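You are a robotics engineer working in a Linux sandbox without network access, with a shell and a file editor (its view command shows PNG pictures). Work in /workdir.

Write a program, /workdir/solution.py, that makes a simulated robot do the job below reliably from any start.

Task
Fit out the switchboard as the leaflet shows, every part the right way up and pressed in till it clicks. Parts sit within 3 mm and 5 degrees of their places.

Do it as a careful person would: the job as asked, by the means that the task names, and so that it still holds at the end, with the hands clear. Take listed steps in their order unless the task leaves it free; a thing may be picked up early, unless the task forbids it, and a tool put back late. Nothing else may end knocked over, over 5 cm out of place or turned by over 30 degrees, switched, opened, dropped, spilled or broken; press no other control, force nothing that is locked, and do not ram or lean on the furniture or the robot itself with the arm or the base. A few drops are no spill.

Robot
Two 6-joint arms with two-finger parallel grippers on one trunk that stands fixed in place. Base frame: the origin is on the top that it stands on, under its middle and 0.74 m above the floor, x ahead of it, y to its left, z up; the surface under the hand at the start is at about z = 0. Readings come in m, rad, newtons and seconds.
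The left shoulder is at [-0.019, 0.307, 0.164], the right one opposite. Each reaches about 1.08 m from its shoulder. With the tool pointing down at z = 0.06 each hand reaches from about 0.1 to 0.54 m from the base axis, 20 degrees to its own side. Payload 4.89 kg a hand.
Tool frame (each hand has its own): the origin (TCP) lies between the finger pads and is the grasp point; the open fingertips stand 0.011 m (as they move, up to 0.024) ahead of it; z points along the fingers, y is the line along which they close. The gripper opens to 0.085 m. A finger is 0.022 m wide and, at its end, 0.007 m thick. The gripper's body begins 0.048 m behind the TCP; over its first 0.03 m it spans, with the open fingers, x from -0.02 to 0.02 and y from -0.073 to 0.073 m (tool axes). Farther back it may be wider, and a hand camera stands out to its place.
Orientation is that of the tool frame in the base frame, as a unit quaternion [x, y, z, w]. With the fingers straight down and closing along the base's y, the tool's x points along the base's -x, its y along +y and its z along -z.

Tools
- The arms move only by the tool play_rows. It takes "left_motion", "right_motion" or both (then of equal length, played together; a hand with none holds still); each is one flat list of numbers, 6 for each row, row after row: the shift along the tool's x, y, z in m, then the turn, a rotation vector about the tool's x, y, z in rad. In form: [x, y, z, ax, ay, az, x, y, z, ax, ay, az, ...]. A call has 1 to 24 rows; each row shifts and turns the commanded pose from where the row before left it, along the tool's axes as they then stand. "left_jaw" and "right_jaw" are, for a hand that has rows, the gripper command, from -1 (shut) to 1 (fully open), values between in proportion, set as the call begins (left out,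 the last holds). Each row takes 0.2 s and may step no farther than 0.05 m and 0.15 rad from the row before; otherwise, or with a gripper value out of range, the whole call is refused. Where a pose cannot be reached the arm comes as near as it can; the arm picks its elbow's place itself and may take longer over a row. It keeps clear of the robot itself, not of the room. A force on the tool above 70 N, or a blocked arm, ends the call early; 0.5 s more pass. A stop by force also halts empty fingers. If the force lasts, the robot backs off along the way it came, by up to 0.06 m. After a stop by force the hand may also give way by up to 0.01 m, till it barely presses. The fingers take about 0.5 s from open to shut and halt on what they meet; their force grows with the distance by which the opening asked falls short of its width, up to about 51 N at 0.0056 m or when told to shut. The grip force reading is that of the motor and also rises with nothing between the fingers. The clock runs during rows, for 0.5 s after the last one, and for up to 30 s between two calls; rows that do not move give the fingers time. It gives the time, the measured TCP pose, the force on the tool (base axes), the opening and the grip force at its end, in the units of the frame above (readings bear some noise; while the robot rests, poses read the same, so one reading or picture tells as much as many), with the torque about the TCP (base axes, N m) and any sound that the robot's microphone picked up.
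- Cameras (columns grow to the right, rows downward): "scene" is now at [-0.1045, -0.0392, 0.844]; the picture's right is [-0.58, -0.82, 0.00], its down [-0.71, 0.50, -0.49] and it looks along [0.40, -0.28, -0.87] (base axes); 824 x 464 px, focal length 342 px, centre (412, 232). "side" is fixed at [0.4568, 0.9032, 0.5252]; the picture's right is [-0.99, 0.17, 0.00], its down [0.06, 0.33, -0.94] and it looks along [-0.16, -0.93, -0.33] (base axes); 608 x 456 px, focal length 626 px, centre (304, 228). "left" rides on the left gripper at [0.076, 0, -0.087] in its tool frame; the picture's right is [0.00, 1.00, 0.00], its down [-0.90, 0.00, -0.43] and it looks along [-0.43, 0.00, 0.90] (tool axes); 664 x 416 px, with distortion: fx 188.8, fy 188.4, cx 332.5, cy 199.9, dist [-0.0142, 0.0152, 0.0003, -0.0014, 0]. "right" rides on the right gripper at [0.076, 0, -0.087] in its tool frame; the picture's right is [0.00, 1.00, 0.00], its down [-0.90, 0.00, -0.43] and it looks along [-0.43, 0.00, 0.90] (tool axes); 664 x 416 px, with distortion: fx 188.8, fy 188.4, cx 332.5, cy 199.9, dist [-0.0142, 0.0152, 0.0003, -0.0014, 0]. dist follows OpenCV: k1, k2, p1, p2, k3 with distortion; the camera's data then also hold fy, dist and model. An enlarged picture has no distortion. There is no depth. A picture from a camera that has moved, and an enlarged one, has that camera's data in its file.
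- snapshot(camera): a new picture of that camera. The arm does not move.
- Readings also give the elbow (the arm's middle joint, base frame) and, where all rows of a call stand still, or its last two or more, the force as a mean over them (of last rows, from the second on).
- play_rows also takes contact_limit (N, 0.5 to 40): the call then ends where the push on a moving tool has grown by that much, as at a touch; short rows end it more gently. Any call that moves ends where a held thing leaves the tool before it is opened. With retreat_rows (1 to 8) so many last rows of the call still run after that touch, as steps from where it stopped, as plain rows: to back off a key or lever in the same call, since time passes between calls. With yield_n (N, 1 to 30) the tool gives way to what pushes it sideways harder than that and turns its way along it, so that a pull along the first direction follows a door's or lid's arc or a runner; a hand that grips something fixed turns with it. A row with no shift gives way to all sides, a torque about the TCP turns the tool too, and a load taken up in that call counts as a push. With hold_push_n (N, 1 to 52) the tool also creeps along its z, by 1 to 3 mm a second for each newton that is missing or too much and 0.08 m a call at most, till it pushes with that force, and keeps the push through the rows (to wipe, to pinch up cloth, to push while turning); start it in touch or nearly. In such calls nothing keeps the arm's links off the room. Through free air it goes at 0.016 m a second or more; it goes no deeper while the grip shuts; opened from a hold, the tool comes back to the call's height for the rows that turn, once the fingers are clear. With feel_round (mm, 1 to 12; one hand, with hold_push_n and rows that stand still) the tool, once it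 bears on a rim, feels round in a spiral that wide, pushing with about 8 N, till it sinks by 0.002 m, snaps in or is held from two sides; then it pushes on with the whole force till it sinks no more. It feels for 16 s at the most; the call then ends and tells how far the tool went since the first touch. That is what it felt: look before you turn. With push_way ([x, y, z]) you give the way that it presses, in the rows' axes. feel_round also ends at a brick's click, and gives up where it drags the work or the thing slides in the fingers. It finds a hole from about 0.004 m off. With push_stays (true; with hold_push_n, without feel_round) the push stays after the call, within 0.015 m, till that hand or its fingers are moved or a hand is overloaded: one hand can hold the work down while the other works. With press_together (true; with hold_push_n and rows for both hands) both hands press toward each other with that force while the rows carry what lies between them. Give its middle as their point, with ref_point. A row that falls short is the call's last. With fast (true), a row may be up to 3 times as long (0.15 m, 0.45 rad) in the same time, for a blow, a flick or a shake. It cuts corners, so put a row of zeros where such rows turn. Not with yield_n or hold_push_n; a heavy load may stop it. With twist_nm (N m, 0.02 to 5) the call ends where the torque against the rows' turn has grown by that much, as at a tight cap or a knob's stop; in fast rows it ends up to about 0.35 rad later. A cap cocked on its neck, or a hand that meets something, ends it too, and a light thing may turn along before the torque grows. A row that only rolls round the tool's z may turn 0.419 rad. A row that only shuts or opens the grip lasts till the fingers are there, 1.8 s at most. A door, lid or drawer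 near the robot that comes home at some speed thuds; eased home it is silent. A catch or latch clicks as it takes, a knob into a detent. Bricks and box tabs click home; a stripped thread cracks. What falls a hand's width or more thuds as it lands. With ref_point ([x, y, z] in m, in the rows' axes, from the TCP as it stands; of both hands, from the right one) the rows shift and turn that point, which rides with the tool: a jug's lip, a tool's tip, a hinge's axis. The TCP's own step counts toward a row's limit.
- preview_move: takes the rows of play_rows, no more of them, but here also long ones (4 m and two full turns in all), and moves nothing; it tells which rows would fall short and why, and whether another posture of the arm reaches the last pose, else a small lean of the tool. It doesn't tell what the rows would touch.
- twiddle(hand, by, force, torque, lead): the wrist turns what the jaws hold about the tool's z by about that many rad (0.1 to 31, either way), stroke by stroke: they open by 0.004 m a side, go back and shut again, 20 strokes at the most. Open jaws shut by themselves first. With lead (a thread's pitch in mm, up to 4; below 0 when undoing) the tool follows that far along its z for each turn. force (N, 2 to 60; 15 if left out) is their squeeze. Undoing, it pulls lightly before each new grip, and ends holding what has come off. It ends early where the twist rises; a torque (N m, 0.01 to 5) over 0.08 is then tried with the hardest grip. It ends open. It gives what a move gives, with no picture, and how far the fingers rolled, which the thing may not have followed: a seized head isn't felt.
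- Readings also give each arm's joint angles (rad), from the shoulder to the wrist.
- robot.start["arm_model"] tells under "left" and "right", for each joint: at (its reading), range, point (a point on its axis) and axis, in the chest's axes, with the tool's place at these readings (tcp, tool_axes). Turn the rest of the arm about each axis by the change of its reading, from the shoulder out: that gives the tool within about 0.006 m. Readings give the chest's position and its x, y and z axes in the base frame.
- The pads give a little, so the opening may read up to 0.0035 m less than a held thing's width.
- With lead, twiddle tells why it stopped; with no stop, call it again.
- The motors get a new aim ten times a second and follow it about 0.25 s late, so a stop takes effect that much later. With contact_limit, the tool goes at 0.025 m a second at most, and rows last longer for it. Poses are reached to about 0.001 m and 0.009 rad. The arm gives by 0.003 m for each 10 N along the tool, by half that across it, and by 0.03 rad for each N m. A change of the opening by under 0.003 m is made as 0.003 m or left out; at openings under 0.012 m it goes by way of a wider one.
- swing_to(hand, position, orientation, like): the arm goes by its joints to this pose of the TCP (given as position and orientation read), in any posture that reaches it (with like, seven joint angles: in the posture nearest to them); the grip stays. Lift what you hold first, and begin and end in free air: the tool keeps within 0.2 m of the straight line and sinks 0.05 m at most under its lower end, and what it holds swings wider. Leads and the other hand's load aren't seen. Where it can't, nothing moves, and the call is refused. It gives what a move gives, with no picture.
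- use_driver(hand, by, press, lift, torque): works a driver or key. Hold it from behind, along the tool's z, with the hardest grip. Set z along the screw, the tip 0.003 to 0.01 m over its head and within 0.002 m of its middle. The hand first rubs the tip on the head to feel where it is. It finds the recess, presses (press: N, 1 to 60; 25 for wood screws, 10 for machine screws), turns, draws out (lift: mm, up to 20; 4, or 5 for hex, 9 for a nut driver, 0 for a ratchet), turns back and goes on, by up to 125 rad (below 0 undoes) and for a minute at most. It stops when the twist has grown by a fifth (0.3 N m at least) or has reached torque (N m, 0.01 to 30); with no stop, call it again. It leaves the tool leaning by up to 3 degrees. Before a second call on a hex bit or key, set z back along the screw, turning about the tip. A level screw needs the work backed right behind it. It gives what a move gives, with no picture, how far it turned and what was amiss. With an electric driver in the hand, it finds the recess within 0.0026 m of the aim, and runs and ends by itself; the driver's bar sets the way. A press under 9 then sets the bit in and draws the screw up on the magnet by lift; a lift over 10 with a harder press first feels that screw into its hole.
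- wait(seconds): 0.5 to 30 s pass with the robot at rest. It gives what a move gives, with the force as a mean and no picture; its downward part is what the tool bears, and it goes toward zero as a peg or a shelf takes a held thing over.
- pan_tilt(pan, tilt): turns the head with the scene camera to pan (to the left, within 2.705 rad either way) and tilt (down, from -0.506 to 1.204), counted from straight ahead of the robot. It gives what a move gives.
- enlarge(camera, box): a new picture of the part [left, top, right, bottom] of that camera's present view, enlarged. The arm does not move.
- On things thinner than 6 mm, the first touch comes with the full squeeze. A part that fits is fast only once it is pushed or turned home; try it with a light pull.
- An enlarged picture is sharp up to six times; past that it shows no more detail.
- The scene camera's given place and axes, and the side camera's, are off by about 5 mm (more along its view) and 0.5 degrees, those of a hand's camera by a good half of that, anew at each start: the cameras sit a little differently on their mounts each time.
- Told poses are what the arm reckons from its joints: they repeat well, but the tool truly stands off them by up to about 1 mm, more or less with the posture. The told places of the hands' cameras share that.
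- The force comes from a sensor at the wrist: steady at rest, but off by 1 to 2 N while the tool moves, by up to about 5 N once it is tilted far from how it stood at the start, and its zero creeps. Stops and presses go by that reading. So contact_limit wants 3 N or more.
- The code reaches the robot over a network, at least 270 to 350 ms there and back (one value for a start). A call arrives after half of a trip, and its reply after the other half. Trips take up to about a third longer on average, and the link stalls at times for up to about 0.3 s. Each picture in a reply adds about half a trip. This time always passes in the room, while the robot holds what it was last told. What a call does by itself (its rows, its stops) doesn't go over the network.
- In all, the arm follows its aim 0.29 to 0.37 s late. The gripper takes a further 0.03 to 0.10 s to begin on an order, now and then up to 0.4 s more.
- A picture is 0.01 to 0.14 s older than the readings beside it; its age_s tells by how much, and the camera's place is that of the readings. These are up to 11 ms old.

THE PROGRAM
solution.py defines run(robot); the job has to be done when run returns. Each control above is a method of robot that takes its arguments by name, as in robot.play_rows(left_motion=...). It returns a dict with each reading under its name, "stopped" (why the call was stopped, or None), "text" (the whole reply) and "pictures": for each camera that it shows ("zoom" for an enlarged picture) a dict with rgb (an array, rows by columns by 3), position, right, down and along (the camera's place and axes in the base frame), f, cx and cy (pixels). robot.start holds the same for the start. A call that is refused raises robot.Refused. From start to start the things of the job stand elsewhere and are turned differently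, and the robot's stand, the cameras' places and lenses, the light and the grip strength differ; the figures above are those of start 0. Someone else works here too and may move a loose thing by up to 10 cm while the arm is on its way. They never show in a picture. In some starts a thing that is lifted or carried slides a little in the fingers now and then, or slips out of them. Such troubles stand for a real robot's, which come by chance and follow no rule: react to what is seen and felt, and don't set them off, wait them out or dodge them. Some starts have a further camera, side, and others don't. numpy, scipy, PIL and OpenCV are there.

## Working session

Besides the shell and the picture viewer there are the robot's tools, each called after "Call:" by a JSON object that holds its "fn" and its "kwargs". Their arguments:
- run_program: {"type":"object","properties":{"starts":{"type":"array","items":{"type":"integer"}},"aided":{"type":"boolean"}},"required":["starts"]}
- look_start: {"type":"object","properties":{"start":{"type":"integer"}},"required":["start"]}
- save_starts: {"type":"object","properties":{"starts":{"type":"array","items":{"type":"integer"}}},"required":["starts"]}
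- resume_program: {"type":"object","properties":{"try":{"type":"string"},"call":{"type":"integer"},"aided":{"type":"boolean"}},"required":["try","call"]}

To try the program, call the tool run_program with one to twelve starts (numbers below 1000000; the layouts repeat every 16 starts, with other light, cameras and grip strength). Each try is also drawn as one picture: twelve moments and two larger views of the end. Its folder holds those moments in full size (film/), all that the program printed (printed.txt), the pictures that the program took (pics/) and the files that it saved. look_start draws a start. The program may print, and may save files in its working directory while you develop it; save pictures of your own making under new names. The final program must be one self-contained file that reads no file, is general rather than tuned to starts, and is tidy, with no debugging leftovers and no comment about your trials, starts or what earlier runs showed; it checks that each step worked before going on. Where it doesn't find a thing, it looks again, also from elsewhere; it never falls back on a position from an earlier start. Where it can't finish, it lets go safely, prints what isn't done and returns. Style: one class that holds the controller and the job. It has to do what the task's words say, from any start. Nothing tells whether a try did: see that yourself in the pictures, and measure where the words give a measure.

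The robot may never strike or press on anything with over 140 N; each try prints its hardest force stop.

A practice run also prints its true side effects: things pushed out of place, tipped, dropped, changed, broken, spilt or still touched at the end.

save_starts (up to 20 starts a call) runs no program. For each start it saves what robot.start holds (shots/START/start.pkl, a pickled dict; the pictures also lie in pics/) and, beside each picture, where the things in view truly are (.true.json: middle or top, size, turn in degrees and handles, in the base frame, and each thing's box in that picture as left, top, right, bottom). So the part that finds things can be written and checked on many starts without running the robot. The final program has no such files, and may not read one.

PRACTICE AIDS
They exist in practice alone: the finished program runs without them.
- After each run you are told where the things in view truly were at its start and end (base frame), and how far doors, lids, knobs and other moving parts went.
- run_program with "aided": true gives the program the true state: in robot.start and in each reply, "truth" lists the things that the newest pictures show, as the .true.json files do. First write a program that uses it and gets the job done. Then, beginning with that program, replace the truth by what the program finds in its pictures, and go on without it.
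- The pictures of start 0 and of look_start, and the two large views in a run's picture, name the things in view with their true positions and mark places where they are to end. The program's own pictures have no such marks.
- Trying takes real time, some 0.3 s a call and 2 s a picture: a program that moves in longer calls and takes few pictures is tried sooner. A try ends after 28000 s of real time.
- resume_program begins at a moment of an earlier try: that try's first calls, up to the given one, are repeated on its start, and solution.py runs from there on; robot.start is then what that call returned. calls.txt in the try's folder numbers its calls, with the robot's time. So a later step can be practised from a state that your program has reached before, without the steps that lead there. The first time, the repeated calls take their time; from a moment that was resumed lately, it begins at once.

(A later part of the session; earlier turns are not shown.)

```bash
cd /workdir/dev; cat detect.py paths.py
```

```text
# ---------------------------------------------------------- finding things

SHIFT_X, SHIFT_Y, SHIFT_Z, TURN_X, TURN_Y, TURN_Z = np.eye(6)
WORK_AREA = np.array([(0.0, -1.1), (0.62, 0.2)])
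LEAST_MERIT = 0.2
REST_TOP = 21.6


def log_colours(image):
    logs = np.log(image + 6)
    return np.dstack([logs.mean(-1), logs[..., 0] - logs[..., 1], logs[..., 2] - logs[..., 1]])


def pixel_grid(view):
    return np.dstack(np.meshgrid(*map(np.arange, view.image.shape[1::-1])))


def table_tint(views):
    """The commonest tint on the work area, which is the table's."""
    tints = []
    for view in views:
        ground = back_project(view, pixel_grid(view), 0)[..., :2]
        inside = ((ground > WORK_AREA[0]) & (ground < WORK_AREA[1])).all(-1)
        tints.append(cv2.GaussianBlur(log_colours(view.image), (0, 0), 2)[inside][::5, 1:])
    counts, *steps = np.histogram2d(*np.vstack(tints).T, bins=120, range=[(-0.6, 0.6)] * 2)
    peak = np.unravel_index(cv2.GaussianBlur(counts, (0, 0), 1.5).argmax(), counts.shape)
    return np.array([step[index] + 0.005 for step, index in zip(steps, peak)])


def paint_map(view, tint):
    """Each pixel's log colour, less that of the table near it."""
    colours = log_colours(cv2.GaussianBlur(view.image, (0, 0), 0.7))
    smooth = cv2.GaussianBlur(colours, (0, 0), 2)
    table = (np.linalg.norm(smooth[..., 1:] - tint, axis=-1) < 0.05).astype(np.float32)
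    sums = cv2.resize(np.dstack([colours[..., 0] * table, table]), None, fx=1 / 8, fy=1 / 8,
                      interpolation=cv2.INTER_AREA)
    sums = cv2.GaussianBlur(sums, (0, 0), 4) + 0.01 * sums.mean((0, 1)) + 1e-9
    brightness = cv2.resize(sums[..., 0] / sums[..., 1], table.shape[::-1])
    return (colours - np.dstack([brightness, np.broadcast_to(tint, (*table.shape, 2))])).astype(np.float32)


def paint_share(paints, name):
    """For each pixel, the odds that it shows this paint rather than the table or anything else."""
    paint = np.array(PAINTS[name], np.float32)
    chroma = 0.06 + 0.25 * np.linalg.norm(paint[1:] - PAINTS['grey'][1:])
    own = np.exp(-0.5 * (((paints - paint) / (0.25, chroma, chroma)) ** 2).sum(-1))
    table = np.exp(-0.5 * ((paints / (0.3, 0.05, 0.05)) ** 2).sum(-1))
    return (own / (own + table + 0.08)).astype(np.float32)


def fill(canvas, corners, value):
    cv2.fillPoly(canvas, [np.rint(corners * 16).astype(np.int32)], value, cv2.LINE_8, 4)


def stencil(kind, yaw, pitch):
    """Weights that reward the face's paint on the face, and fine it around the face and in its windows."""
    half = int(np.hypot(*kind.size[:2]) / 2 / pitch) + 5
    face, plain = np.zeros((2, 6 * half + 3, 6 * half + 3), np.float32)
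    turn = flat(0, 0, 0, yaw)
    for index, mark in enumerate(kind.marks):
        corners = apply(turn, mark.corners)[:, :2] * (3, -3) / pitch + 3 * half + 1
        if index == 0 or mark.paint == 'table':
            fill(face, corners, float(index == 0))
        fill(plain, corners, float(index == 0))
    ring = cv2.dilate(face, cv2.getStructuringElement(cv2.MORPH_ELLIPSE, (19, 19))) - face
    weights = plain / plain.sum() - ring / ring.sum()
    return 9 * cv2.resize(weights, (2 * half + 1,) * 2, interpolation=cv2.INTER_AREA)


def rough_places(view, paints, kind):
    """Upright poses at which the view shows this kind's outline in its paint, the likeliest first."""
    height = kind.marks[0].corners[0, 2] + (REST_TOP * MM if kind.family == 'plug' else 0)
    pitch = np.clip(kind.size[:2].max() / 30, 1.3 * MM, 4 * MM)
    ground = back_project(view, pixel_grid(view)[::15, ::15], height).reshape(-1, 3)[:, :2]
    low, high = np.maximum(ground.min(0), WORK_AREA[0]), np.minimum(ground.max(0), WORK_AREA[1])
    if (high - low < 10 * pitch).any():
        return []
    xs, ys = np.arange(low[0], high[0], pitch), np.arange(high[1], low[1], -pitch)
    pixels = project(view, np.dstack([*np.meshgrid(xs, ys), np.full((len(ys), len(xs)), height)]))
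    share = cv2.GaussianBlur(paint_share(paints, kind.marks[0].paint), (0, 0),
                             0.3 * pitch * view.f / (view.pose[2, 3] - height))
    share = cv2.remap(share, pixels.astype(np.float32), None, cv2.INTER_LINEAR)
    lopsided = len(kind.marks) > 1 and kind.turns == 2
    span = 1 if kind.family == 'knob' else 90 if kind.turns == 4 else 360 if lopsided else 180
    yaws = np.radians(np.arange(0, span, 10 if kind.size[0] < 0.1 else 5) - 90)
    scores = np.array([cv2.filter2D(share, -1, stencil(kind, yaw, pitch), borderType=cv2.BORDER_CONSTANT)
                       for yaw in yaws])
    best = scores.max(0)
    reach = int(kind.size[:2].min() / pitch) | 1
    rows, columns = np.nonzero((best > 0.27) & (best == cv2.dilate(best, np.ones((reach, reach)))))
    found = [Record(score=best[row, column],
                    pose=flat(xs[column], ys[row], height - kind.marks[0].corners[0, 2],
                              yaws[scores[:, row, column].argmax()]))
             for row, column in zip(rows, columns)]
    return sorted(found, key=lambda place: -place.score)


def likeness(view, kind, pose, solids=()):
    """How well the marks on a face agree with the picture, from -1 to 1; None if too little shows."""
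    outlines = [project(view, apply(pose, mark.corners)) for mark in kind.marks]
    size = np.array(view.image.shape[1::-1])
    low, high = (np.clip(bound, 0, size).astype(int) for bound in (outlines[0].min(0), outlines[0].max(0) + 1))
    if (high - low < 8).any():
        return None
    drawn = np.full((*(high - low)[::-1], 3), PAINTS[kind.marks[0].paint], np.float32)
    face = np.zeros(drawn.shape[:2], np.uint8)
    middle = kind.marks[0].corners.mean(0)
    inset = middle + (kind.marks[0].corners - middle) * (1 - 4.5 * MM / kind.size)
    fill(face, project(view, apply(pose, inset)) - low, 1)
    for mark, corners in zip(kind.marks[1:], outlines[1:]):
        fill(drawn, corners - low, PAINTS[mark.paint])
    rows, columns = np.nonzero(face)
    level = Record(**{**vars(view), 'pose': inverse(pose) @ view.pose})
    points = apply(pose, back_project(level, np.c_[columns, rows] + low, middle[2]))
    clear = ~hidden(points, view.pose[:3, 3], list(solids) + view.solids, MM)
    if clear.sum() < 0.4 * cv2.contourArea(outlines[0].astype(np.float32)):
        return None
    blur = max(1.0, 0.4 * MM * view.f / np.linalg.norm(pose[:3, 3] - view.pose[:3, 3]))
    seen = log_colours(view.image[low[1]:high[1], low[0]:high[0]])
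    pair = [cv2.GaussianBlur(image, (0, 0), sigma)[rows[clear], columns[clear]]
            for image, sigma in ((drawn, np.hypot(blur, 0.6)), (seen, 0.7 * blur))]
    slopes = np.c_[np.ones(clear.sum()), rows[clear], columns[clear]]
    pair = [(values - slopes @ np.linalg.lstsq(slopes, values, rcond=None)[0]).ravel() for values in pair]
    return float(unit(pair[0]) @ unit(pair[1]))


def level_moves(kind, extent, turn):
    """Moves in a part's own plane, in steps that its edges can tell apart."""
    step = max(0.4 * MM, extent / 10)
    ranges = [(SHIFT_X, extent, step), (SHIFT_Y, extent, step)]
    if kind.family != 'knob':
        ranges.append((TURN_Z, turn, max(2 * step / kind.size[:2].max(), turn / 6)))
    return move_grid(*ranges)


def fit_level(views, kind, pose, extent, turn, solids=(), lift=0.3 * MM):
    """Fit a part that lies level within this extent and turn of a pose."""
    for share in (1, 0.3) if extent > 3 * MM else (1,):
        pose = search_pose(views[0], kind, pose, solids, level_moves(kind, extent * share, turn * share))
    if lift > 0.5 * MM:
        moves = move_grid(*[(way, 2 * lift, 0.4 * MM) for way in (SHIFT_X, SHIFT_Y, SHIFT_Z)])
        pose = search_pose(views[0], kind, pose, solids, moves)
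    spin = 1e-5 if kind.family == 'knob' else 0.05
    grain = max(1.0, 1.5e3 * np.linalg.norm(pose[:3, 3] - views[0].pose[:3, 3]) / views[0].f)
    return refine_pose(views, kind, pose, (3 * MM, 3 * MM, lift, 1e-4, 1e-4, spin), solids,
                       np.array([0.9, 0.6, 0.45, 0.4]) * grain)


def recognise(view, name, place):
    """Fit a kind at a rough place, turn it the way its marks lie and rate the result."""
    kind = KINDS[name]
    extent, turn = (3 * MM, 0.12) if kind.size[0] < 0.1 else (7 * MM, 0.06)
    fit = fit_level([view], kind, place.pose, extent, turn)
    alike = 0.7
    if len(kind.marks) > 1:
        ways = [fit.pose @ flat(0, 0, 0, 2 * np.pi * way / kind.turns) for way in range(kind.turns)]
        rates = [likeness(view, kind, way) or 0 for way in ways]
        fit, alike = fit_level([view], kind, ways[np.argmax(rates)], extent / 3, turn / 3), max(rates)
    return Record(name=name, pose=fit.pose, merit=max(alike, 0) * np.sqrt(place.score * fit.support))


def footprint(thing, grow=0.0):
    size = KINDS[thing.name].size[:2] + 2 * grow
    return tuple(thing.pose[:2, 3] / MM), tuple(size / MM), np.degrees(yaw_of(thing.pose))


def overlap(first, second):
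    return cv2.rotatedRectangleIntersection(first, second)[0] != cv2.INTERSECT_NONE


def find_things(views, tint, names, solids=()):
    """The things of this list of names that stand in the views and not behind the solids, the surest first."""
    found = []
    for view in views:
        paints = paint_map(view, tint)
        for name in set(names):
            kind = KINDS[name]
            places = [place for place in rough_places(view, paints, kind)
                      if not hidden(apply(place.pose, [kind.size * EZ]), view.pose[:3, 3], solids)[0]]
            most = names.count(name) + 3 * (kind.size[0] < 0.1)
            found += [recognise(view, name, place) for place in places[:most]]
    kept, missing = [], list(names)
    for thing in sorted(found, key=lambda thing: -thing.merit):
        if thing.merit > LEAST_MERIT and thing.name in missing and not any(
                overlap(footprint(thing, -4 * MM), footprint(other, -4 * MM)) for other in kept):
            kept.append(thing)
            missing.remove(thing.name)
    return kept


# ------------------------------------------------------- the arm and its hand

ARM_BASE = np.array([0.06, -0.42])
CAMERA_TILT = np.radians(25.5)
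TOLD_MOUNT = np.array([[0, -np.cos(CAMERA_TILT), -np.sin(CAMERA_TILT), 0.0765], [1, 0, 0, 0],
                       [0, -np.sin(CAMERA_TILT), np.cos(CAMERA_TILT), -0.0874], [0, 0, 0, 1]])
FULL_OPENING = 0.085
FINGER_WIDTH = 0.022
CLEAR_RADIUS = 0.27
CAMERA_BOX = (0.04, -0.03, -0.125, 0.1, 0.03, -0.075)


def pointing_down(position, heading, lean=0.0):
    """A tool pose with its camera toward the heading; a positive lean raises the camera."""
    return flat(*position, heading) @ rigid(turn=(np.pi, 0, 0)) @ rigid(turn=(0, lean, 0))


def raised(pose, height):
    return rigid((0, 0, height)) @ pose


def outward(pose, distance):
    """The pose shifted away from the arm's base."""
    return rigid(distance * unit(np.r_[pose[:2, 3] - ARM_BASE, 0])) @ pose


def tip_reach(opening):
    """How far ahead of the TCP the fingertips stand at this opening."""
    return 0.011 + 0.057 * (np.sqrt(1 - (opening / 0.114 - 0.103) ** 2) - 0.767)


def finger_boxes(opening):
    """The fingers and the gripper's body in the tool frame."""
    gap, tip = opening / 2, tip_reach(opening)
    boxes = [(-0.04, -0.045, -0.14, 0.04, 0.045, -0.06), (-0.02, -0.072, -0.1, 0.02, 0.072, -0.05)]
    for side in (1, -1):
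        for half, thick, front, back in ((0.011, 0.0075, 0, 0.018), (0.012, 0.015, 0.018, 0.041),
                                         (0.016, 0.031, 0.041, 0.075)):
            near, far = sorted((side * gap, side * (gap + thick)))
            boxes.append((-half, near, tip - back, half, far, tip - front))
    return np.array(boxes)


def straight(start, end, stride=0.045, swing=0.14):
    """Poses along a straight move, without its start."""
    shift, turn = end[:3, 3] - start[:3, 3], twist(inverse(start) @ end)[3:]
    count = int(np.ceil(max(np.linalg.norm(shift) / stride, np.linalg.norm(turn) / swing, 1)))
    return [rigid(shift * share) @ start @ rigid(turn=turn * share) for share in np.arange(1, count + 1) / count]


def bearing(points):
    return np.arctan2(points[..., 1] - ARM_BASE[1], points[..., 0] - ARM_BASE[0])


def shoulder_angle(wrist):
    return bearing(wrist) - np.arcsin(min(1, 0.134 / np.linalg.norm(wrist[:2] - ARM_BASE)))


def attitude(pose):
    """A tool's lean, and its heading from its bearing, counted so that the last joint never wraps."""
    axis = np.cross(-EZ, pose[:3, 2])
    lean = unit(axis) * np.arctan2(np.linalg.norm(axis), -pose[2, 2])
    wrist = pose[:3, 3] - 0.242 * pose[:3, 2]
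    shoulder = shoulder_angle(wrist)
    heading = shoulder + (yaw_of(rigid(turn=-lean) @ pose) - shoulder) % (2 * np.pi)
    return np.r_[lean, heading - bearing(pose[:3, 3])]


def winding(start, end):
    """How far the hand turns about the vertical between two poses."""
    return abs(attitude(end)[3] + bearing(end[:3, 3]) - attitude(start)[3] - bearing(start[:3, 3]))


def detour(start, end):
    """Poses from one pose to another that keep away from the arm's own base, without the start."""
    shares = np.linspace(0, 1, 200)[:, None]
    points = (1 - shares) * start[:3, 3] + shares * end[:3, 3]
    ring = ARM_BASE[0] + np.sqrt(np.maximum(CLEAR_RADIUS ** 2 - (points[:, 1] - ARM_BASE[1]) ** 2, 0))
    ramp = np.minimum(shares, 1 - shares)[:, 0] * np.linalg.norm(end[:2, 3] - start[:2, 3])
    points[:, 0] += np.clip(ring - points[:, 0], 0, 2 * ramp)
    angles = (1 - shares) * attitude(start) + shares * attitude(end)
    angles[:, 3] += bearing(points)
    steps = np.maximum(np.linalg.norm(np.diff(points, axis=0), axis=1) / 0.044,
                       np.linalg.norm(np.diff(angles, axis=0), axis=1) / 0.135)
    covered = np.r_[0, np.cumsum(steps + 1e-9)]
    marks = np.linspace(0, covered[-1], int(covered[-1]) + 2)[1:]
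    states = np.array([np.interp(marks, covered, column) for column in np.c_[points, angles].T]).T
    poses = [rigid(state[:3], state[3:6]) @ pointing_down((0, 0, 0), state[6]) for state in states]
    for index in range(len(poses) - 1):
        for _ in range(10):
            if arm_margin(poses[index]) < 0.015:
                poses[index] = outward(poses[index], 5 * MM)
    return [pose for before, after in zip([start] + poses, poses) for pose in straight(before, after, 0.049, 0.149)]


def route(start, end, height):
    """Poses that rise to a height, cross over and come down on the end pose."""
    up, over = (raised(pose, max(0, height - pose[2, 3])) for pose in (start, end))
    return ((straight(start, up) if up[2, 3] > start[2, 3] else []) + detour(up, over)
            + (straight(over, end) if over[2, 3] > end[2, 3] else []))


def rows_between(poses):
    return [float(number) for before, after in zip(poses, poses[1:]) for number in twist(inverse(before) @ after)]


def arm_margin(pose):
    """How far the arm is, at this tool pose, from folding onto itself or winding its wrist to the end."""
    shoulder = np.r_[ARM_BASE, 0.163]
    wrist = pose[:3, 3] - 0.242 * pose[:3, 2]
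    out, side = flat(0, 0, 0, shoulder_angle(wrist))[:3, :2].T
    link = unit(np.cross(pose[:3, 2], side))
    forearm_end = wrist - 0.1 * link - shoulder
    span = np.hypot(forearm_end @ out, forearm_end[2])
    slant = np.arctan2(forearm_end @ out, forearm_end[2]) - np.arccos(min(1, (0.027 + span ** 2) / (0.85 * span)))
    upper_arm = np.sin(slant) * out + np.cos(slant) * EZ
    hand = apply(pose, [(0, 0, -0.092), TOLD_MOUNT[:3, 3]]) - shoulder - 0.132 * side
    gaps = np.linalg.norm(hand - np.outer(np.maximum(hand @ upper_arm, 0), upper_arm), axis=1) - (0.155, 0.103)
    return min(span - 0.154, *gaps, 0.2 * (3.05 - np.arccos(np.clip(-pose[:3, 0] @ link, -1, 1))))


def column_margin(pose, height):
    return min(arm_margin(raised(pose, lift)) for lift in np.linspace(0, max(height - pose[2, 3], 0), 4))


def hand_points(opening):
    """Points all through the fingers, the gripper and its camera, in the tool frame."""
    clouds = []
    for box in np.vstack([finger_boxes(opening), CAMERA_BOX]):
        step = 3 * MM if box[5] > 0 else 12 * MM
        axes = [np.linspace(low, high, int((high - low) / step) + 2) for low, high in box.reshape(2, 3).T]
        clouds.append(np.stack(np.meshgrid(*axes), -1).reshape(-1, 3))
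    return np.vstack(clouds)


def headroom(points, solids, margin):
    """How far points can sink before they meet the table or one of these level solids."""
    room = points[:, 2].min()
    for pose, boxes in solids:
        local = apply(inverse(pose), points)
        for box in boxes:
            over = ((local[:, :2] > box[:2] - margin) & (local[:, :2] < box[3:5] + margin)).all(1)
            room = min(room, local[over, 2].min(initial=np.inf) - box[5])
    return room


def bounds(thing):
    """The level block that holds a thing, however it lies."""
    along = thing.pose[:2, np.abs(thing.pose[2, :3]).argmin()]
    level = flat(*thing.pose[:2, 3], 0, np.arctan2(along[1], along[0]))
    corners = surroundings(KINDS[thing.name], inverse(level) @ thing.pose, 0)
    return level, np.r_[corners.min(0), corners.max(0)][None]


def make_grip(point, heading, lean, width, beyond=0, cost=0):
    """A way to hold a part: the tool's pose in its frame, with the fingertips so far beyond a point (mm)."""
    pose = pointing_down(np.array(point) * MM, np.radians(heading), np.radians(lean))
    return Record(pose=pose @ rigid((0, 0, beyond * MM - tip_reach(width * MM))), width=width * MM,
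                  cost=cost + (lean / 20) ** 2 * (2 if lean < 0 else 1), label=(heading, lean, point[1]))


def grips_for(name):
    kind = KINDS[name]
    width, length, _ = kind.size / MM
    leans = (0, 8, 16, 24, 32, 40, 48, -8, -16, -24)
    if kind.family == 'module':
        return [grip for lean in leans for way in (0, 180) for grip in (
            make_grip((max(0, 14 - width / 2), 0, 26), way, lean, length, 8),
            make_grip((0, 0, 26), way + 90, lean, width, 2.5, cost=1.5),
            make_grip((0, -12, 26), way + 90, lean, width, 2.5, cost=4))]
    if name == 'grid frame':
        return [make_grip((0, 25, 12), way, lean, UNIT + 1.5, 8) for lean in (0, 8, -8) for way in (90, 270)]
    if name == 'cover plate':
        return [make_grip((UNIT, 0, 9), way, lean, 14, 5 - abs(lean) / 8) for lean in (0, 8, 16, -8) for way in (0, 180)]
    if kind.family == 'knob':
        return [make_grip((0, 0, 8), way, lean, width, 4) for lean in (0, 8, 16) for way in range(0, 360, 45)]
    return [make_grip((0, 0, kind.marks[0].corners[0, 2] / MM - 10), way + turn, lean, span, 5)
            for lean in leans for way in (0, 180) for turn, span in ((0, length), (90, width))]


def box_corners(low, high):
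    return np.stack(np.meshgrid(*zip(low, high)), -1).reshape(-1, 3)


def surroundings(kind, pose, margin):
    """The corners of a part's bounds, grown sideways by a margin."""
    half = kind.size[:2] / 2 + margin
    return apply(pose, box_corners((*-half, -PIN_LENGTH * MM * (kind.family == 'plug')), (*half, kind.size[2])))


def solve_mount(views, box, mount):
    """Fit the hand camera's true place on the tool, and the box's pose, to views of the box."""
    kind = KINDS['box']
    spread = np.r_[[3 * MM] * 3, [0.008] * 3, 0.01, 0.02, 0.02, 0.5 * MM, 0.05, [0.35 * MM] * 3 * len(views)]
    focals = [view.f for view in views]

    def arrange(state):
        for view, focal, slack in zip(views, focals, state[11:].reshape(-1, 3)):
            view.pose, view.f = rigid(slack) @ view.tool @ mount @ rigid(state[:3], state[3:6]), focal * (1 + state[6])
        return box @ flat(*state[7:11])

    def residuals(state):
        pose = arrange(state)
        return np.concatenate([state / spread] + [
            edge_errors(view, seen, pose) * seen.scale * np.sqrt(seen.weight) for view, seen in matches])

    state = np.zeros(len(spread))
    moves = move_grid((SHIFT_X, 9 * MM, 0.75 * MM), (SHIFT_Y, 9 * MM, 0.75 * MM), (SHIFT_Z, 6 * MM, 1.5 * MM),
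                      (TURN_Z, 0.024, 0.008))
    poses = [search_pose(view, kind, box, (), moves) for view in views]
    for reach in (1.5, 2.5, 1.2, 0.8):
        matches = [(view, match_edges(view, kind, pose, (), reach * MM)) for view, pose in zip(views, poses)]
        state = least_squares(residuals, state, loss='cauchy', f_scale=0.7, x_scale=spread).x
        poses = [arrange(state)] * len(views)
    return mount @ rigid(state[:3], state[3:6]), poses[0], state


def in_hand(view):
    """A view as it stands in the tool's frame."""
    back = inverse(view.tool)
    return Record(**{**vars(view), 'pose': back @ view.pose,
                     'solids': [(back @ pose, boxes) for pose, boxes in view.solids]})


def fit_held(views, held, widely=False):
    """Fit a part's pose in the tool's frame near its last one or, after a slide, widely."""
    views, grip = [in_hand(view) for view in views], held.grip
    axes, pivot = grip.pose[:3, :3].T, apply(grip.pose, (0, 0, tip_reach(grip.width) - 4 * MM))
    closing = np.abs(axes[1]) > 0.7
    spread = np.r_[np.where(closing, 0.6 * MM, 1.5 * MM), np.where(closing, 0.03, 0.012)]
    near = refine_pose(views, held.kind, held.pose, spread)
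    if not widely:
        return near
    step = MM / np.clip(held.kind.size[:2].max() / 2, 0.025, 0.06)
    moves = move_grid(*[(np.r_[axis, 0, 0, 0], extent, MM) for axis, extent in zip(axes, (5 * MM, 0, 6 * MM))],
                      *[(np.r_[np.cross(pivot, axis), axis], extent, step)
                        for axis, extent in zip(axes, (0.08, 0.16, 0.05))])
    fits = [refine_pose(views, held.kind, start, 2 * spread, reaches=(1.6, 1.2, 0.9, 0.6, 0.4, 0.35))
            for view in views for start in search_poses(view, held.kind, held.pose, (), moves, 0.5 * MM, 6)]
    wide = max(fits, key=lambda fit: fit.support)
    return wide if wide.support > near.support + 0.03 else near


def assembly(steps):
    """One edge model of the parts of these steps in their seats, or of the bare box."""
    placed = [(step.kind, step.shift) for step in steps] or [(KINDS['box'], np.zeros(3))]
    return Record(family=placed[0][0].family,
                  edges=np.vstack([kind.edges + np.r_[shift, np.zeros(11)] for kind, shift in placed]),
                  inner=np.vstack([kind.inner + np.tile(shift, 2) for kind, shift in placed]))
```

```bash
cd /workdir/dev; cat main.py full.py devtools.py build.sh lg.sh lib.py lib2.py sv.py; ls ../runs | tail -20; ls ../runs/026_start16 | head -30
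```

```text
def run(robot):
    SwitchboardFitter(robot).fit_out()
def run(robot):
    t = time.process_time(); s = Dev(robot); s.fit_out(); s.note('cpu', time.process_time() - t)


import pickle, time, os
np.set_printoptions(precision=2, suppress=True, linewidth=250)
def dump_state(s):
    return {k: v for k, v in vars(s).items() if k not in ('robot', 'state', 'log', 'count')}
class Dev(SwitchboardFitter):
    def __init__(s, robot):
        s.log = open('log.txt', 'w'); s.count = 0; s.calls = 0
        class Counted:
            Refused = robot.Refused; start = robot.start
            def __getattr__(_, name):
                def call(**kw):
                    s.calls += 1
                    r = getattr(robot, name)(**kw)
                    if 'truth' in r: s.truth = r['truth']
                    return r
                return call
        super().__init__(Counted())
    def note(s, *w):
        print(f"[{s.calls} {s.state['time']:.0f}]", *[round(x, 2) if isinstance(x, float) and abs(x) > 0.2 else x for x in w], file=s.log, flush=True)
    def show(s, tag, view, *items):
        s.count += 1
        raw = dict(vars(view)); raw['image'] = cv2.imencode('.png', np.clip(view.image, 0, 255).astype(np.uint8))[1]
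        pickle.dump((raw, [(dict(vars(k)), p) for k, p in items]), open(f'v{s.calls:04d}_{s.count:03d}_{tag}.pkl', 'wb'))
    def save(s, tag):
        pickle.dump(dump_state(s), open(f'state_{tag}.pkl', 'wb')); s.note('SAVED', tag)
    def load(s, path):
        vars(s).update(pickle.load(open(path, 'rb')))
#!/bin/bash
# usage: build.sh [tail file]  -> solution.py   (no argument: the final program, without the dev hooks)
cd /workdir/dev
if [ -z "$1" ]; then cat core.py parts.py detect.py paths.py job.py main.py | grep -vE 'self\.(note|show|save)\(' > ../solution.py; else cat core.py parts.py detect.py paths.py job.py devtools.py $1 > ../solution.py; fi
python3 -m py_compile ../solution.py
#!/bin/bash
# lg.sh RUNGLOB [pattern]: the log without quiet moves
for d in /workdir/runs/$1; do echo "## $(basename $d)"; sed 's/miss \[[^]]*\]//; s/np.float64//g; s/  */ /g' $d/log.txt | grep -E "${2:-TROUBLE|staging|doubt|stock|cpu|preview|stopped|short}" | cut -c1-${3:-170}; done
import sys,pickle,glob,os,time
sys.path.insert(0,'/workdir');sys.path.insert(0,'/workdir/dev')
from off import *
for _f in ('parts','detect','paths'): exec(compile(open(f'/workdir/dev/{_f}.py').read(),_f,'exec'))
from lib import *
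exec(compile(open('/workdir/dev/job.py').read(),'job','exec'))
def offline(path):
    s=SwitchboardFitter.__new__(SwitchboardFitter);vars(s).update(pickle.load(open(glob.glob('/workdir/runs/'+path)[0],'rb')));return s
# show saved views: sv.py rundir cols scale pattern...
from lib import *
def render(f,over=True):
    raw,items=pickle.load(open(f,'rb'));v=Record(**raw);v.raw=cv2.imdecode(v.image,1);v.image=v.raw.astype(np.float32)
    img=np.clip((v.raw/max(np.percentile(v.raw,99.5),80))**0.75*255,0,255).astype(np.uint8)
    items=[(Record(**k),p) for k,p in items]
    if over:
      for k,p in items: img=draw(v,k,p,[(q,o.inner) for o,q in items if o is not k],img=img,k=1)
    cv2.putText(img,os.path.basename(f)[:-4],(4,14),0,.5,(255,255,0))
    return img
def vload(f):
    raw,items=pickle.load(open(f,'rb'));v=Record(**raw);v.raw=cv2.imdecode(v.image,1);v.image=v.raw.astype(np.float32)
    return v,[(Record(**k),p) for k,p in items]
if __name__=='__main__':
    d=glob.glob(f'/workdir/runs/{sys.argv[1]}*')[0]
    fs=[f for p in sys.argv[4:] for f in sorted(glob.glob(f'{d}/v*{p}*.pkl'))]
    mont([render(f,not os.environ.get('RAW')) for f in fs],'/workdir/tmp/a.png',int(sys.argv[2]),float(sys.argv[3]));print(len(fs))
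020_start2
021_start2
022_start2
023_start0
023_start1
023_start2
023_start4
024_start0
024_start1
024_start2
024_start4
025_start0
026_start16
026_start17
026_start18
026_start20
026_start22
026_start23
026_start24
026_start25
calls.txt
film
film.png
log.txt
pics
printed.txt
solution.py
state_01.pkl
state_02.pkl
state_03.pkl
state_04.pkl
state_05.pkl
state_06.pkl
state_07.pkl
state_08.pkl
state_09.pkl
state_10.pkl
state_11.pkl
state_12.pkl
state_13.pkl
state_14.pkl
state_15.pkl
state_16.pkl
state_17.pkl
state_18.pkl
v0004_001_sweep.pkl
v0006_002_sweep.pkl
v0008_003_sweep.pkl
v0010_004_sweep.pkl
v0012_005_sweep.pkl
```

```bash
cd /workdir/dev; sed 's/np.float64//g; s/  */ /g' ../runs/026_start16/log.txt | awk '/== 18/{c++} c>=1' | head -60 | cut -c1-260
```

```text
[443 762] == 18 phone adaptor
[446 765] play 4 {'right_jaw': 0.049411764705882266} miss [-1.04 0.51 -0.37 6.8 3.68 -2.12] F [-0.5, -1.2, 0.5] open 0.0449 
[447 765] pick phone adaptor (270, 16, 0) [-1.12 -0.04 -0.28 -0. 0. -1.36] 0.82 0.86
[448 768] play 2 {'contact_limit': 8} miss [ 0.15 -0.21 -0.32 2.65 1.71 -0.02] F [-0.6, -1.1, 0.7] open 0.0449 
[449 770] play 1 {'right_jaw': -1.0} miss [ 0.15 -0.21 -0.32 2.65 1.71 -0.02] F [-0.8, -1.2, 0.8] open 0.0361 
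[450 772] play 2 {} miss [ 0.08 -0.41 -0.45 2.65 1.71 -0.02] F [-0.7, -0.5, -0.9] open 0.0361 
[451 772] held [ 0.01 -0.42 -0.04 -12.16 0.28 -0.9 ] 0.95 61
[452 774] play 7 {} miss [ 0.2 0.89 -0.08 -1.76 3.69 -2.16] F [-0.7, -0.5, -0.5] open 0.0361 
[453 774] held [ -0. -0.28 -0.74 -17.14 0.17 -2.24] 0.95 61
[453 774] anchor [ 0.58 -1.36 0.45] [ 0.3 -0.92 -0.87] 0.72 441
[453 774] at [ 0.81 0.46 27.8 -8.97 1.78 1.65]
[454 777] play 1 {} miss [ 0.36 -0.37 -0. -1.76 3.69 -2.16] F [-0.8, -0.8, 0.1] open 0.0361 
[455 780] play 14 {'contact_limit': 6} miss [ 2.37 -0.27 -7.75 -1.76 3.69 -2.16] F [-0.2, -1.5, -0.3] open 0.0361 stopped in row 12 (right hand): the force on the tool changed by as much as was asked; the commanded pose now lies on the row's line, as far along
[455 780] TEXT stopped in row 12 (right hand): the force on the tool changed by as much as was asked; the commanded pose now lies on the row's line, as far along as the tool got | 
[456 781] play 5 {'contact_limit': 6} miss [ 1.99 -0.1 -7.64 -1.76 3.69 -2.16] F [-0.7, -1.0, 0.7] open 0.0361 stopped in row 3 (right hand): the force on the tool changed by as much as was asked; the commanded pose now lies on the row's line, as far along as 
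[456 781] TEXT stopped in row 3 (right hand): the force on the tool changed by as much as was asked; the commanded pose now lies on the row's line, as far along as the tool got | 
[456 781] inserted 9.4 gap 1.5
[456 781] TROUBLE it caught on the way in
[457 783] play 1 {} miss [ 0. 0. 0. -1.76 3.69 -2.16] F [-0.7, -0.9, 0.6] open 0.0361 
[458 784] play 1 {} miss [-0.06 0.1 -0.17 -1.76 1.71 -2.16] F [-0.3, -0.6, -1.2] open 0.0361 
[458 784] == 18 phone adaptor
[459 785] play 2 {} miss [-0.39 -0.05 0.25 1.94 0.74 -0.31] F [-0.7, -1.3, 0.2] open 0.0361 
[460 785] held [ 0.01 -0.26 -0.85 -17.8 0.11 -3.1 ] 0.95 61
[460 785] anchor [ 0.11 0.35 -0.41] [ 0.41 -0.57 -1.28] 0.69 405
[460 785] at [ 0.07 0.46 27.2 -2.01 -3.09 0.7 ]
[461 787] play 1 {} miss [-0.44 -0.08 -0.17 1.94 0.74 -0.31] F [-0.7, -0.8, 0.4] open 0.0361 
[462 791] play 13 {'contact_limit': 6} miss [ 2.07 -0.08 -6.44 3.66 0.74 1.93] F [-0.1, -1.8, -4.8] open 0.0361 stopped in row 12 (right hand): the force on the tool changed by as much as was asked; the commanded pose now lies on the row's line, as far along a
[462 791] TEXT stopped in row 12 (right hand): the force on the tool changed by as much as was asked; the commanded pose now lies on the row's line, as far along as the tool got | 
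[463 792] play 4 {'contact_limit': 6} miss [ 1.32 -0.2 -5.7 3.66 0.74 1.93] F [-0.6, -1.1, -1.7] open 0.0361 stopped in row 4 (right hand): the force on the tool changed by as much as was asked; the commanded pose now lies on the row's line, as far along as th
[463 792] TEXT stopped in row 4 (right hand): the force on the tool changed by as much as was asked; the commanded pose now lies on the row's line, as far along as the tool got | 
[463 792] inserted 7.35 gap 1.5
[463 792] TROUBLE it caught on the way in
[464 793] play 1 {} miss [0. 0. 0. 3.66 0.74 1.93] F [-0.6, -1.1, -1.8] open 0.0361 
[465 795] play 1 {} miss [ 0.39 1.5 -0.69 3.66 0.74 1.93] F [-0.2, -0.1, -0.4] open 0.0361 
[465 795] == 18 phone adaptor
[466 796] play 2 {} miss [ 0.61 1.18 -0.61 1.77 1.4 0.53] F [-0.9, -1.4, 0.0] open 0.0361 
[467 796] held [ 0.01 -0.29 -0.66 -16.92 0.08 -3.14] 0.95 61
[467 796] anchor [0.22 0.14 0.02] [ 0.63 -0.43 -1.26] 0.72 410
[467 796] at [-0.81 -0.02 28.75 -1.33 -3.18 0.31]
[468 798] play 1 {} miss [-0.28 -0.34 -0.29 1.77 1.4 0.53] F [-0.9, -0.6, -0.5] open 0.0361 
[469 801] play 14 {'contact_limit': 6} miss [ 2.04 -0.24 -7.8 1.51 1.4 2.51] F [-1.1, -0.1, -0.4] open 0.0361 stopped in row 12 (right hand): the force on the tool changed by as much as was asked; the commanded pose now lies on the row's line, as far along as 
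[469 801] TEXT stopped in row 12 (right hand): the force on the tool changed by as much as was asked; the commanded pose now lies on the row's line, as far along as the tool got | 
[470 803] play 5 {'contact_limit': 6} miss [ 2.08 -0. -7.79 1.51 1.4 2.51] F [-1.1, 0.0, 0.8] open 0.0361 stopped in row 3 (right hand): the force on the tool changed by as much as was asked; the commanded pose now lies on the row's line, as far along as the t
[470 803] TEXT stopped in row 3 (right hand): the force on the tool changed by as much as was asked; the commanded pose now lies on the row's line, as far along as the tool got | 
[470 803] inserted 9.56 gap 1.5
[470 803] TROUBLE it caught on the way in
[471 804] play 1 {} miss [0. 0. 0. 1.51 1.4 2.51] F [-1.2, 0.2, 0.5] open 0.0361 
[472 805] play 1 {} miss [ 0.19 0.2 -0.33 1.77 1.4 0.53] F [-1.2, -0.8, -1.3] open 0.0361 
[473 808] play 7 {} miss [-0.27 0.19 0.17 -0.02 2.51 0.7 ] F [-0.4, -1.2, 0.3] open 0.0361 
[474 808] held [ 0.03 -0.27 -0.58 -13.77 0.13 -1.84] 0.94 61
[475 809] play 1 {} miss [ 0.79 0.27 -0.16 0.28 -2.63 -0.56] F [0.1, -1.4, 0.6] open 0.0361 
[476 811] play 4 {'contact_limit': 4} miss [ 0.63 0.08 -0.72 0.28 1.34 -0.56] F [-0.8, -0.4, 3.4] open 0.0361 
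[477 812] play 1 {'right_jaw': 0.049411764705882266} miss [ 0.32 0.18 0.44 0.28 1.34 -0.56] F [-0.8, -0.1, 0.5] open 0.0449 
[477 812] == 18 phone adaptor
[480 815] play 3 {'right_jaw': 0.049411764705882266} miss [-0.1 0.62 -0.56 0.94 -0.27 -2.28] F [-0.7, -0.8, -0.2] open 0.0449 
[481 815] pick phone adaptor (270, 16, 0) [ 0.01 -0.37 1.49 -0. 0. 10.61] 0.85 0.83
[482 819] play 2 {'contact_limit': 8} miss [ 0.4 0.29 0.31 -0.88 3.69 -0.01] F [-0.5, -0.3, 0.3] open 0.0449 
[483 821] play 1 {'right_jaw': -1.0} miss [ 0.36 0.29 0.09 -0.88 3.69 -0.01] F [-0.7, -1.0, 0.2] open 0.0361 
[484 822] play 2 {} miss [ 0.5 0.29 0.34 1.38 3.69 -1.72] F [-0.7, -0.7, -0.7] open 0.0361 
[485 822] held [-0.04 0.6 -0.89 -8.25 1.16 -4.6 ] 0.91 61
```

```bash
cd /workdir/dev; ./lg.sh '026_start1[68]' 'inserted|== 1[89]| at ' 120 | tail -100 | awk 'NR<=200' | grep -A30 -E "== 1[89]" | head -90
```

```text
[458 784] == 18 phone adaptor
[460 785] at [ 0.07 0.46 27.2 -2.01 -3.09 0.7 ]
[463 792] inserted 7.35 gap 1.5
[465 795] == 18 phone adaptor
[467 796] at [-0.81 -0.02 28.75 -1.33 -3.18 0.31]
[470 803] inserted 9.56 gap 1.5
[477 812] == 18 phone adaptor
[487 825] at [-0.04 -0.35 27.01 -7.62 4.62 -0.58]
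[490 832] inserted 8.97 gap 1.5
[492 834] == 18 phone adaptor
[494 836] at [ 0.14 -0.26 28.25 -1.1 -0.21 -0.81]
[497 843] inserted 9.03 gap 1.5
[499 845] == 18 phone adaptor
[501 846] at [-0. -0.17 27.79 -1.7 -0.4 -0.82]
[504 854] inserted 8.26 gap 1.5
[511 863] == 18 phone adaptor
[521 876] at [-0.17 -0.54 27.69 -9.06 1.27 -0.06]
[524 883] inserted 8.86 gap 1.5
[526 885] == 18 phone adaptor
[528 887] at [ 0.41 0.24 28.1 -4.88 -3.19 -0.05]
[531 894] inserted 8.64 gap 1.5
[533 896] == 18 phone adaptor
[535 898] at [-0. -0.47 27.69 -4.1 -2.41 -0.27]
[538 905] inserted 8.64 gap 1.5
[545 914] == 18 phone adaptor
[555 927] at [-0.84 -0.03 26.79 -9.3 1.11 -0.86]
[558 934] inserted 8.66 gap 1.5
## 026_start18
[32 77] at [-70.12 11.9 22.55 -2.08 -2.94 -0.73]
[34 82] inserted 1.5 gap 1.5
[53 112] at [ 1.03 -0.38 35.61 -1.61 -3.07 -1.02]
[55 118] inserted 8.34 gap 8.34
[74 149] at [ -1.09 -0.68 37.78 -0.8 -16.33 1.68]
[76 155] inserted 3.35 gap 3.35
[94 184] at [ 0.69 -0.66 37.12 1.24 -12.34 1.31]
[96 191] inserted 3.77 gap 3.77
[116 224] at [ 2.33 0.19 36.42 -3.74 0.93 1.66]
[118 230] inserted 3.69 gap 3.69
[138 262] at [ -1.76 -0.79 37.96 -1.46 -14.06 5.92]
[140 269] inserted 3.49 gap 3.49
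[162 303] at [ 0.53 -0.41 37.13 -3.33 -2.67 2.66]
[164 309] inserted 4.35 gap 4.35
[182 340] at [-0.06 -0.05 36.51 -2.56 3.12 -0.14]
[184 346] inserted 4.07 gap 4.07
[207 381] at [ 1.97 0.66 37.88 -2.64 5.01 -1.01]
[209 387] inserted 5.91 gap 5.91
[229 422] at [-0.36 -0.2 36.06 -2.42 -2.51 -1.38]
[231 428] inserted 4.79 gap 4.79
[250 461] at [-1.76 -0.88 36.49 0.99 -0.96 -1.03]
[252 467] inserted 8.0 gap 8.0
[276 502] at [ 0.52 1.16 37.32 -7.22 -0.14 1.27]
[278 507] inserted 13.66 gap 13.66
[297 535] at [ -0.2 -0.15 36.91 -22.86 2.27 1.89]
[299 537] at [ 0.08 -0.75 36.98 -6.78 1.76 1.17]
[301 543] inserted 11.89 gap 11.89
--
[422 748] == 18 phone adaptor
[432 761] at [ 0.59 -0.09 27.94 -2.87 1.07 2.31]
[435 769] inserted 6.07 gap 1.5
[444 782] == 19 night light
[454 797] at [ 0.11 1.15 27.1 -3.53 0.63 -2.02]
[457 805] inserted 8.09 gap 1.5
[459 808] == 19 night light
[461 809] at [-0.3 -0.07 28.91 -6.3 0.63 -3.95]
[464 816] inserted 9.33 gap 1.5
[466 819] == 19 night light
[468 820] at [-0.31 0.01 28.08 -2.99 -0.08 -3.66]
[471 827] inserted 9.72 gap 1.5
[478 837] == 19 night light
[492 854] at [ 0.1 0.42 26.83 -1.66 -1.31 -1.29]
[495 861] inserted 9.69 gap 1.5
[497 864] == 19 night light
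[499 865] at [ 0.06 -0.4 27.72 -0.86 -0.76 -2.16]
[502 872] inserted 8.92 gap 1.5
[504 875] == 19 night light
[506 876] at [-0.27 -0.7 28.5 -1.76 -1.25 -2.77]
[509 884] inserted 9.44 gap 1.5
[516 894] == 19 night light
[530 912] at [ 0.22 0.84 25.97 -3.19 -1.78 1.47]
[533 920] inserted 9.08 gap 1.5
[535 922] == 19 night light
[537 924] at [-0.02 -0.8 27.67 -1.8 -2.03 2.89]
[540 931] inserted 9.12 gap 1.5
[542 934] == 19 night light
[544 935] at [ 0.09 -0.8 27.89 -2.8 -1.49 0.45]
[547 942] inserted 9.19 gap 1.5
[554 953] == 19 night light
[564 966] at [ 0.02 -0.16 26.46 -5.04 2.49 -3.13]
[567 973] inserted 9.22 gap 1.5
```

```bash
cd /workdir/dev; ./lg.sh '026_start25' '.' 200 | grep -v found | sed -n '20,75p'
```

```text
[27 62] play 1 {} F [0.6, -0.2, 0.6] open 0.0236 
[28 63] play 1 {} F [2.2, -0.6, 0.8] open 0.0236 
[29 63] held [-0.05 -0.39 0.4 -3.94 -0.81 -0.09] 0.82 624
[30 65] play 1 {} F [1.9, -0.9, 0.6] open 0.0236 
[31 71] play 4 {'contact_limit': 6} F [0.9, -0.4, 0.7] open 0.0236 
[32 71] held [-0.04 -0.36 0.42 -3.27 -1.02 0.52] 0.83 624
[32 71] anchor [ 1.11 0.07 -1.13] [ 1.11 0.07 -1.13] 0.43 88
[32 71] at [-70.93 12.99 22.28 2.17 -1.43 -1.74]
[33 73] play 2 {} F [1.1, -0.4, -0.1] open 0.0236 
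[34 76] play 11 {'contact_limit': 6} F [1.4, -0.5, 0.4] open 0.0236 stopped in row 10 (right hand): the force on the tool changed by as much as was asked; the commanded pose now lies on the row's line
[34 76] TEXT stopped in row 10 (right hand): the force on the tool changed by as much as was asked; the commanded pose now lies on the row's line, as far along as the tool got | 
[35 78] play 4 {'contact_limit': 6} F [0.9, -0.5, 0.3] open 0.0236 stopped in row 4 (right hand): the force on the tool changed by as much as was asked; the commanded pose now lies on the row's line, 
[35 78] TEXT stopped in row 4 (right hand): the force on the tool changed by as much as was asked; the commanded pose now lies on the row's line, as far along as the tool got | 
[35 78] inserted 6.32 gap 1.5
[35 78] TROUBLE it caught on the way in
[36 79] play 1 {} F [0.6, -0.8, -0.2] open 0.0236 
[37 80] play 1 {} F [2.3, -0.9, -0.9] open 0.0236 
[37 80] == 0 grid frame
[38 81] play 1 {} F [0.4, -0.2, 0.1] open 0.0236 
[39 82] play 1 {} F [1.1, -0.3, 0.3] open 0.0236 
[40 82] doubt 0.39
[41 84] play 1 {} F [1.2, -0.6, 0.3] open 0.0236 
[43 85] play 1 {} F [1.1, -1.0, 0.6] open 0.0236 
[44 85] held [-0.46 -0.29 0.73 4.66 36.84 2.22] 0.84 1222
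[45 88] play 1 {} F [1.3, -0.2, -0.3] open 0.0236 
[46 92] play 2 {'contact_limit': 6} F [0.2, -0.4, 0.7] open 0.0236 
[47 92] held [-0.45 -0.31 0.66 5.16 37.04 2. ] 0.85 617
[47 92] anchor [-0.05 -0.17 -0.08] [ 1.06 -0.1 -1.21] 0.41 98
[47 92] at [-69.92 11.56 23.93 3.85 -1.73 1.41]
[48 94] play 2 {} F [0.8, 0.3, 0.6] open 0.0236 
[49 96] play 12 {'contact_limit': 6} F [1.8, -0.7, 1.3] open 0.0236 stopped in row 11 (right hand): the force on the tool changed by as much as was asked; the commanded pose now lies on the row's line
[49 96] TEXT stopped in row 11 (right hand): the force on the tool changed by as much as was asked; the commanded pose now lies on the row's line, as far along as the tool got | 
[50 98] play 4 {'contact_limit': 6} F [1.6, 0.2, 2.0] open 0.0236 stopped in row 3 (right hand): the force on the tool changed by as much as was asked; the commanded pose now lies on the row's line, a
[50 98] TEXT stopped in row 3 (right hand): the force on the tool changed by as much as was asked; the commanded pose now lies on the row's line, as far along as the tool got | 
[50 98] inserted 8.95 gap 1.5
[50 98] TROUBLE it caught on the way in
[51 99] play 1 {} F [1.4, -0.6, 1.6] open 0.0236 
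[52 100] play 1 {} F [0.7, -0.1, 0.2] open 0.0236 
[52 100] == 0 grid frame
[53 101] play 1 {} F [0.2, -0.3, 0.1] open 0.0236 
[54 102] play 1 {} F [1.1, -0.1, -0.2] open 0.0236 
[55 102] held [-0.48 -0.32 0.73 4.24 37.73 1.85] 0.84 618
[56 104] play 1 {} F [0.9, -0.3, -0.1] open 0.0236 
[57 108] play 2 {'contact_limit': 6} F [-0.1, -0.3, 0.2] open 0.0236 
[58 108] held [-0.47 -0.3 0.68 5.3 38.12 1.84] 0.84 618
[58 108] anchor [ 0.15 0.1 -0.11] [ 1.21 -0. -1.32] 0.41 96
[58 108] at [-70.35 12.33 24. 4.06 -0.64 1.51]
[59 109] play 2 {} F [0.8, -0.1, -0.2] open 0.0236 
[60 112] play 12 {'contact_limit': 6} F [0.5, -1.0, 0.0] open 0.0236 stopped in row 11 (right hand): the force on the tool changed by as much as was asked; the commanded pose now lies on the row's lin
[60 112] TEXT stopped in row 11 (right hand): the force on the tool changed by as much as was asked; the commanded pose now lies on the row's line, as far along as the tool got | 
[61 114] play 4 {'contact_limit': 6} F [0.3, -0.9, 0.9] open 0.0236 stopped in row 3 (right hand): the force on the tool changed by as much as was asked; the commanded pose now lies on the row's line,
[61 114] TEXT stopped in row 3 (right hand): the force on the tool changed by as much as was asked; the commanded pose now lies on the row's line, as far along as the tool got | 
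[61 114] inserted 7.66 gap 1.5
[61 114] TROUBLE it caught on the way in
[62 115] play 1 {} F [0.1, -0.9, 0.9] open 0.0236 
[63 116] play 1 {} F [0.6, -0.1, -0.7] open 0.0236 
```

```bash
cd /workdir/dev; ./lg.sh '026_start24' '.' 200 | grep -v found | sed -n '12,60p'
```

```text
[18 34] stock 20 of 20
[18 34] == 0 grid frame
[21 54] play 13 {'right_jaw': -0.22658823529411765} F [0.2, -0.4, 0.5] open 0.0331 
[22 54] pick grid frame (270, 0, 25) [ 0.65 -1.73 0.74 0. 0.01 -0.14] 0.68 0.37
[23 58] play 2 {'contact_limit': 8} F [0.0, 0.0, 0.6] open 0.0331 
[24 59] play 1 {'right_jaw': -1.0} F [0.1, 0.1, 0.3] open 0.0238 
[25 60] play 2 {} F [0.3, 0.0, -0.9] open 0.0238 
[26 60] held [ 0.07 -0.21 -0.34 1.36 5.01 2.6 ] 0.68 624
[27 62] play 1 {} F [0.2, 0.1, -1.1] open 0.0238 
[28 63] play 2 {} F [0.3, 0.2, -1.1] open 0.0238 
[29 63] held [ 0.05 -0.19 -0.3 0.97 4.85 2.37] 0.7 624
[30 65] play 1 {} F [0.5, 0.4, -1.0] open 0.0238 
[31 75] play 5 {'contact_limit': 6} F [0.1, 0.4, -0.7] open 0.0238 
[32 75] held [ 0. -0.13 -0.3 2.2 4.53 1.16] 0.7 617
[32 75] anchor [ 1.59 0.05 -1.69] [ 1.59 0.05 -1.69] 0.71 91
[32 75] at [-70.82 13.03 21.79 3.12 -0.99 -4.47]
[33 77] play 2 {} F [0.4, 0.2, -1.1] open 0.0238 
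[34 77] held [ 0.02 -0.11 -0.29 2.53 4.72 1.1 ] 0.69 616
[34 77] anchor [-0.11 0.12 -0.38] [ 1.48 0.17 -2.06] 0.71 94
[34 77] at [-70.4 12.19 23.54 -2.89 4.75 -5.7 ]
[35 78] play 2 {} F [-0.2, 0.2, -1.3] open 0.0238 
[36 78] held [ 0.01 -0.1 -0.28 2.5 4.49 1. ] 0.68 616
[36 78] anchor [ 0.11 -0.07 0.07] [ 1.59 0.1 -1.99] 0.74 97
[36 78] at [-70.3 12.27 24.99 -1.3 4.16 -6.73]
[37 80] play 2 {} F [0.1, 0.2, -1.1] open 0.0238 
[38 80] held [-0.02 -0.11 -0.29 2.23 4.4 0.91] 0.69 616
[38 80] anchor [-0.39 0.21 -0.61] [ 1.2 0.3 -2.6] 0.75 94
[38 80] at [-69.85 11.75 22.78 -0.52 4.43 -4.47]
[39 82] play 2 {} F [-0.1, -0.2, -0.8] open 0.0238 
[40 82] held [-0.01 -0.11 -0.28 2.3 4.51 0.84] 0.7 616
[40 82] anchor [ 0.31 -0.09 0.22] [ 1.51 0.21 -2.38] 0.75 95
[40 82] at [-70.53 12.4 24.37 0.77 4.53 -1.39]
[41 84] play 2 {} F [0.0, 0.4, -0.6] open 0.0238 
[42 88] play 12 {'contact_limit': 6} F [0.7, 1.3, 4.5] open 0.0238 
[42 88] inserted 1.5 gap 1.5
[43 89] play 1 {'right_jaw': -0.3442352941176471} F [0.2, 0.1, 0.5] open 0.0284 
[44 90] play 1 {} F [-0.2, -0.1, -0.3] open 0.0284 
[45 90] anchor [0. 0. 0.] [ 1.51 0.21 -2.38] 0.32 57
[45 90] loose [ 0.72 -1.47 4.36 -66.76 1.22 -3.07] [(0.77), (0.49), (0.48)] 0.05625155653527129
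[45 90] TROUBLE it did not snap in
[46 92] play 1 {} F [-0.2, -0.1, -0.6] open 0.0284 
[47 94] play 1 {'right_jaw': -0.19058823529411772} F [0.0, -0.4, -0.4] open 0.0346 
[48 95] play 1 {} F [0.4, -0.1, -0.6] open 0.0346 
[48 95] == 0 grid frame
[50 95] staging
[51 102] play 24 {'right_jaw': -0.22658823529411765} F [0.5, 0.0, -0.2] open 0.0346 
[52 103] play 1 {'right_jaw': -0.22658823529411765} F [0.4, -0.7, -0.3] open 0.0346 
[53 103] pick grid frame (90, 0, 25) [-0.25 2.09 0.32 -0. -0. -0.39] 0.7 0.29
[54 106] play 2 {'contact_limit': 8} F [0.4, 0.0, 0.6] open 0.0346 
```

```bash
cd /workdir/dev; python3 sv.py 026_start25 2 1.0 0032_ 0047_ && cp ../tmp/a.png ../tmp/b.png; python3 sv.py 026_start24 2 1.0 0040_ 0045_
```

```text
2
2
```

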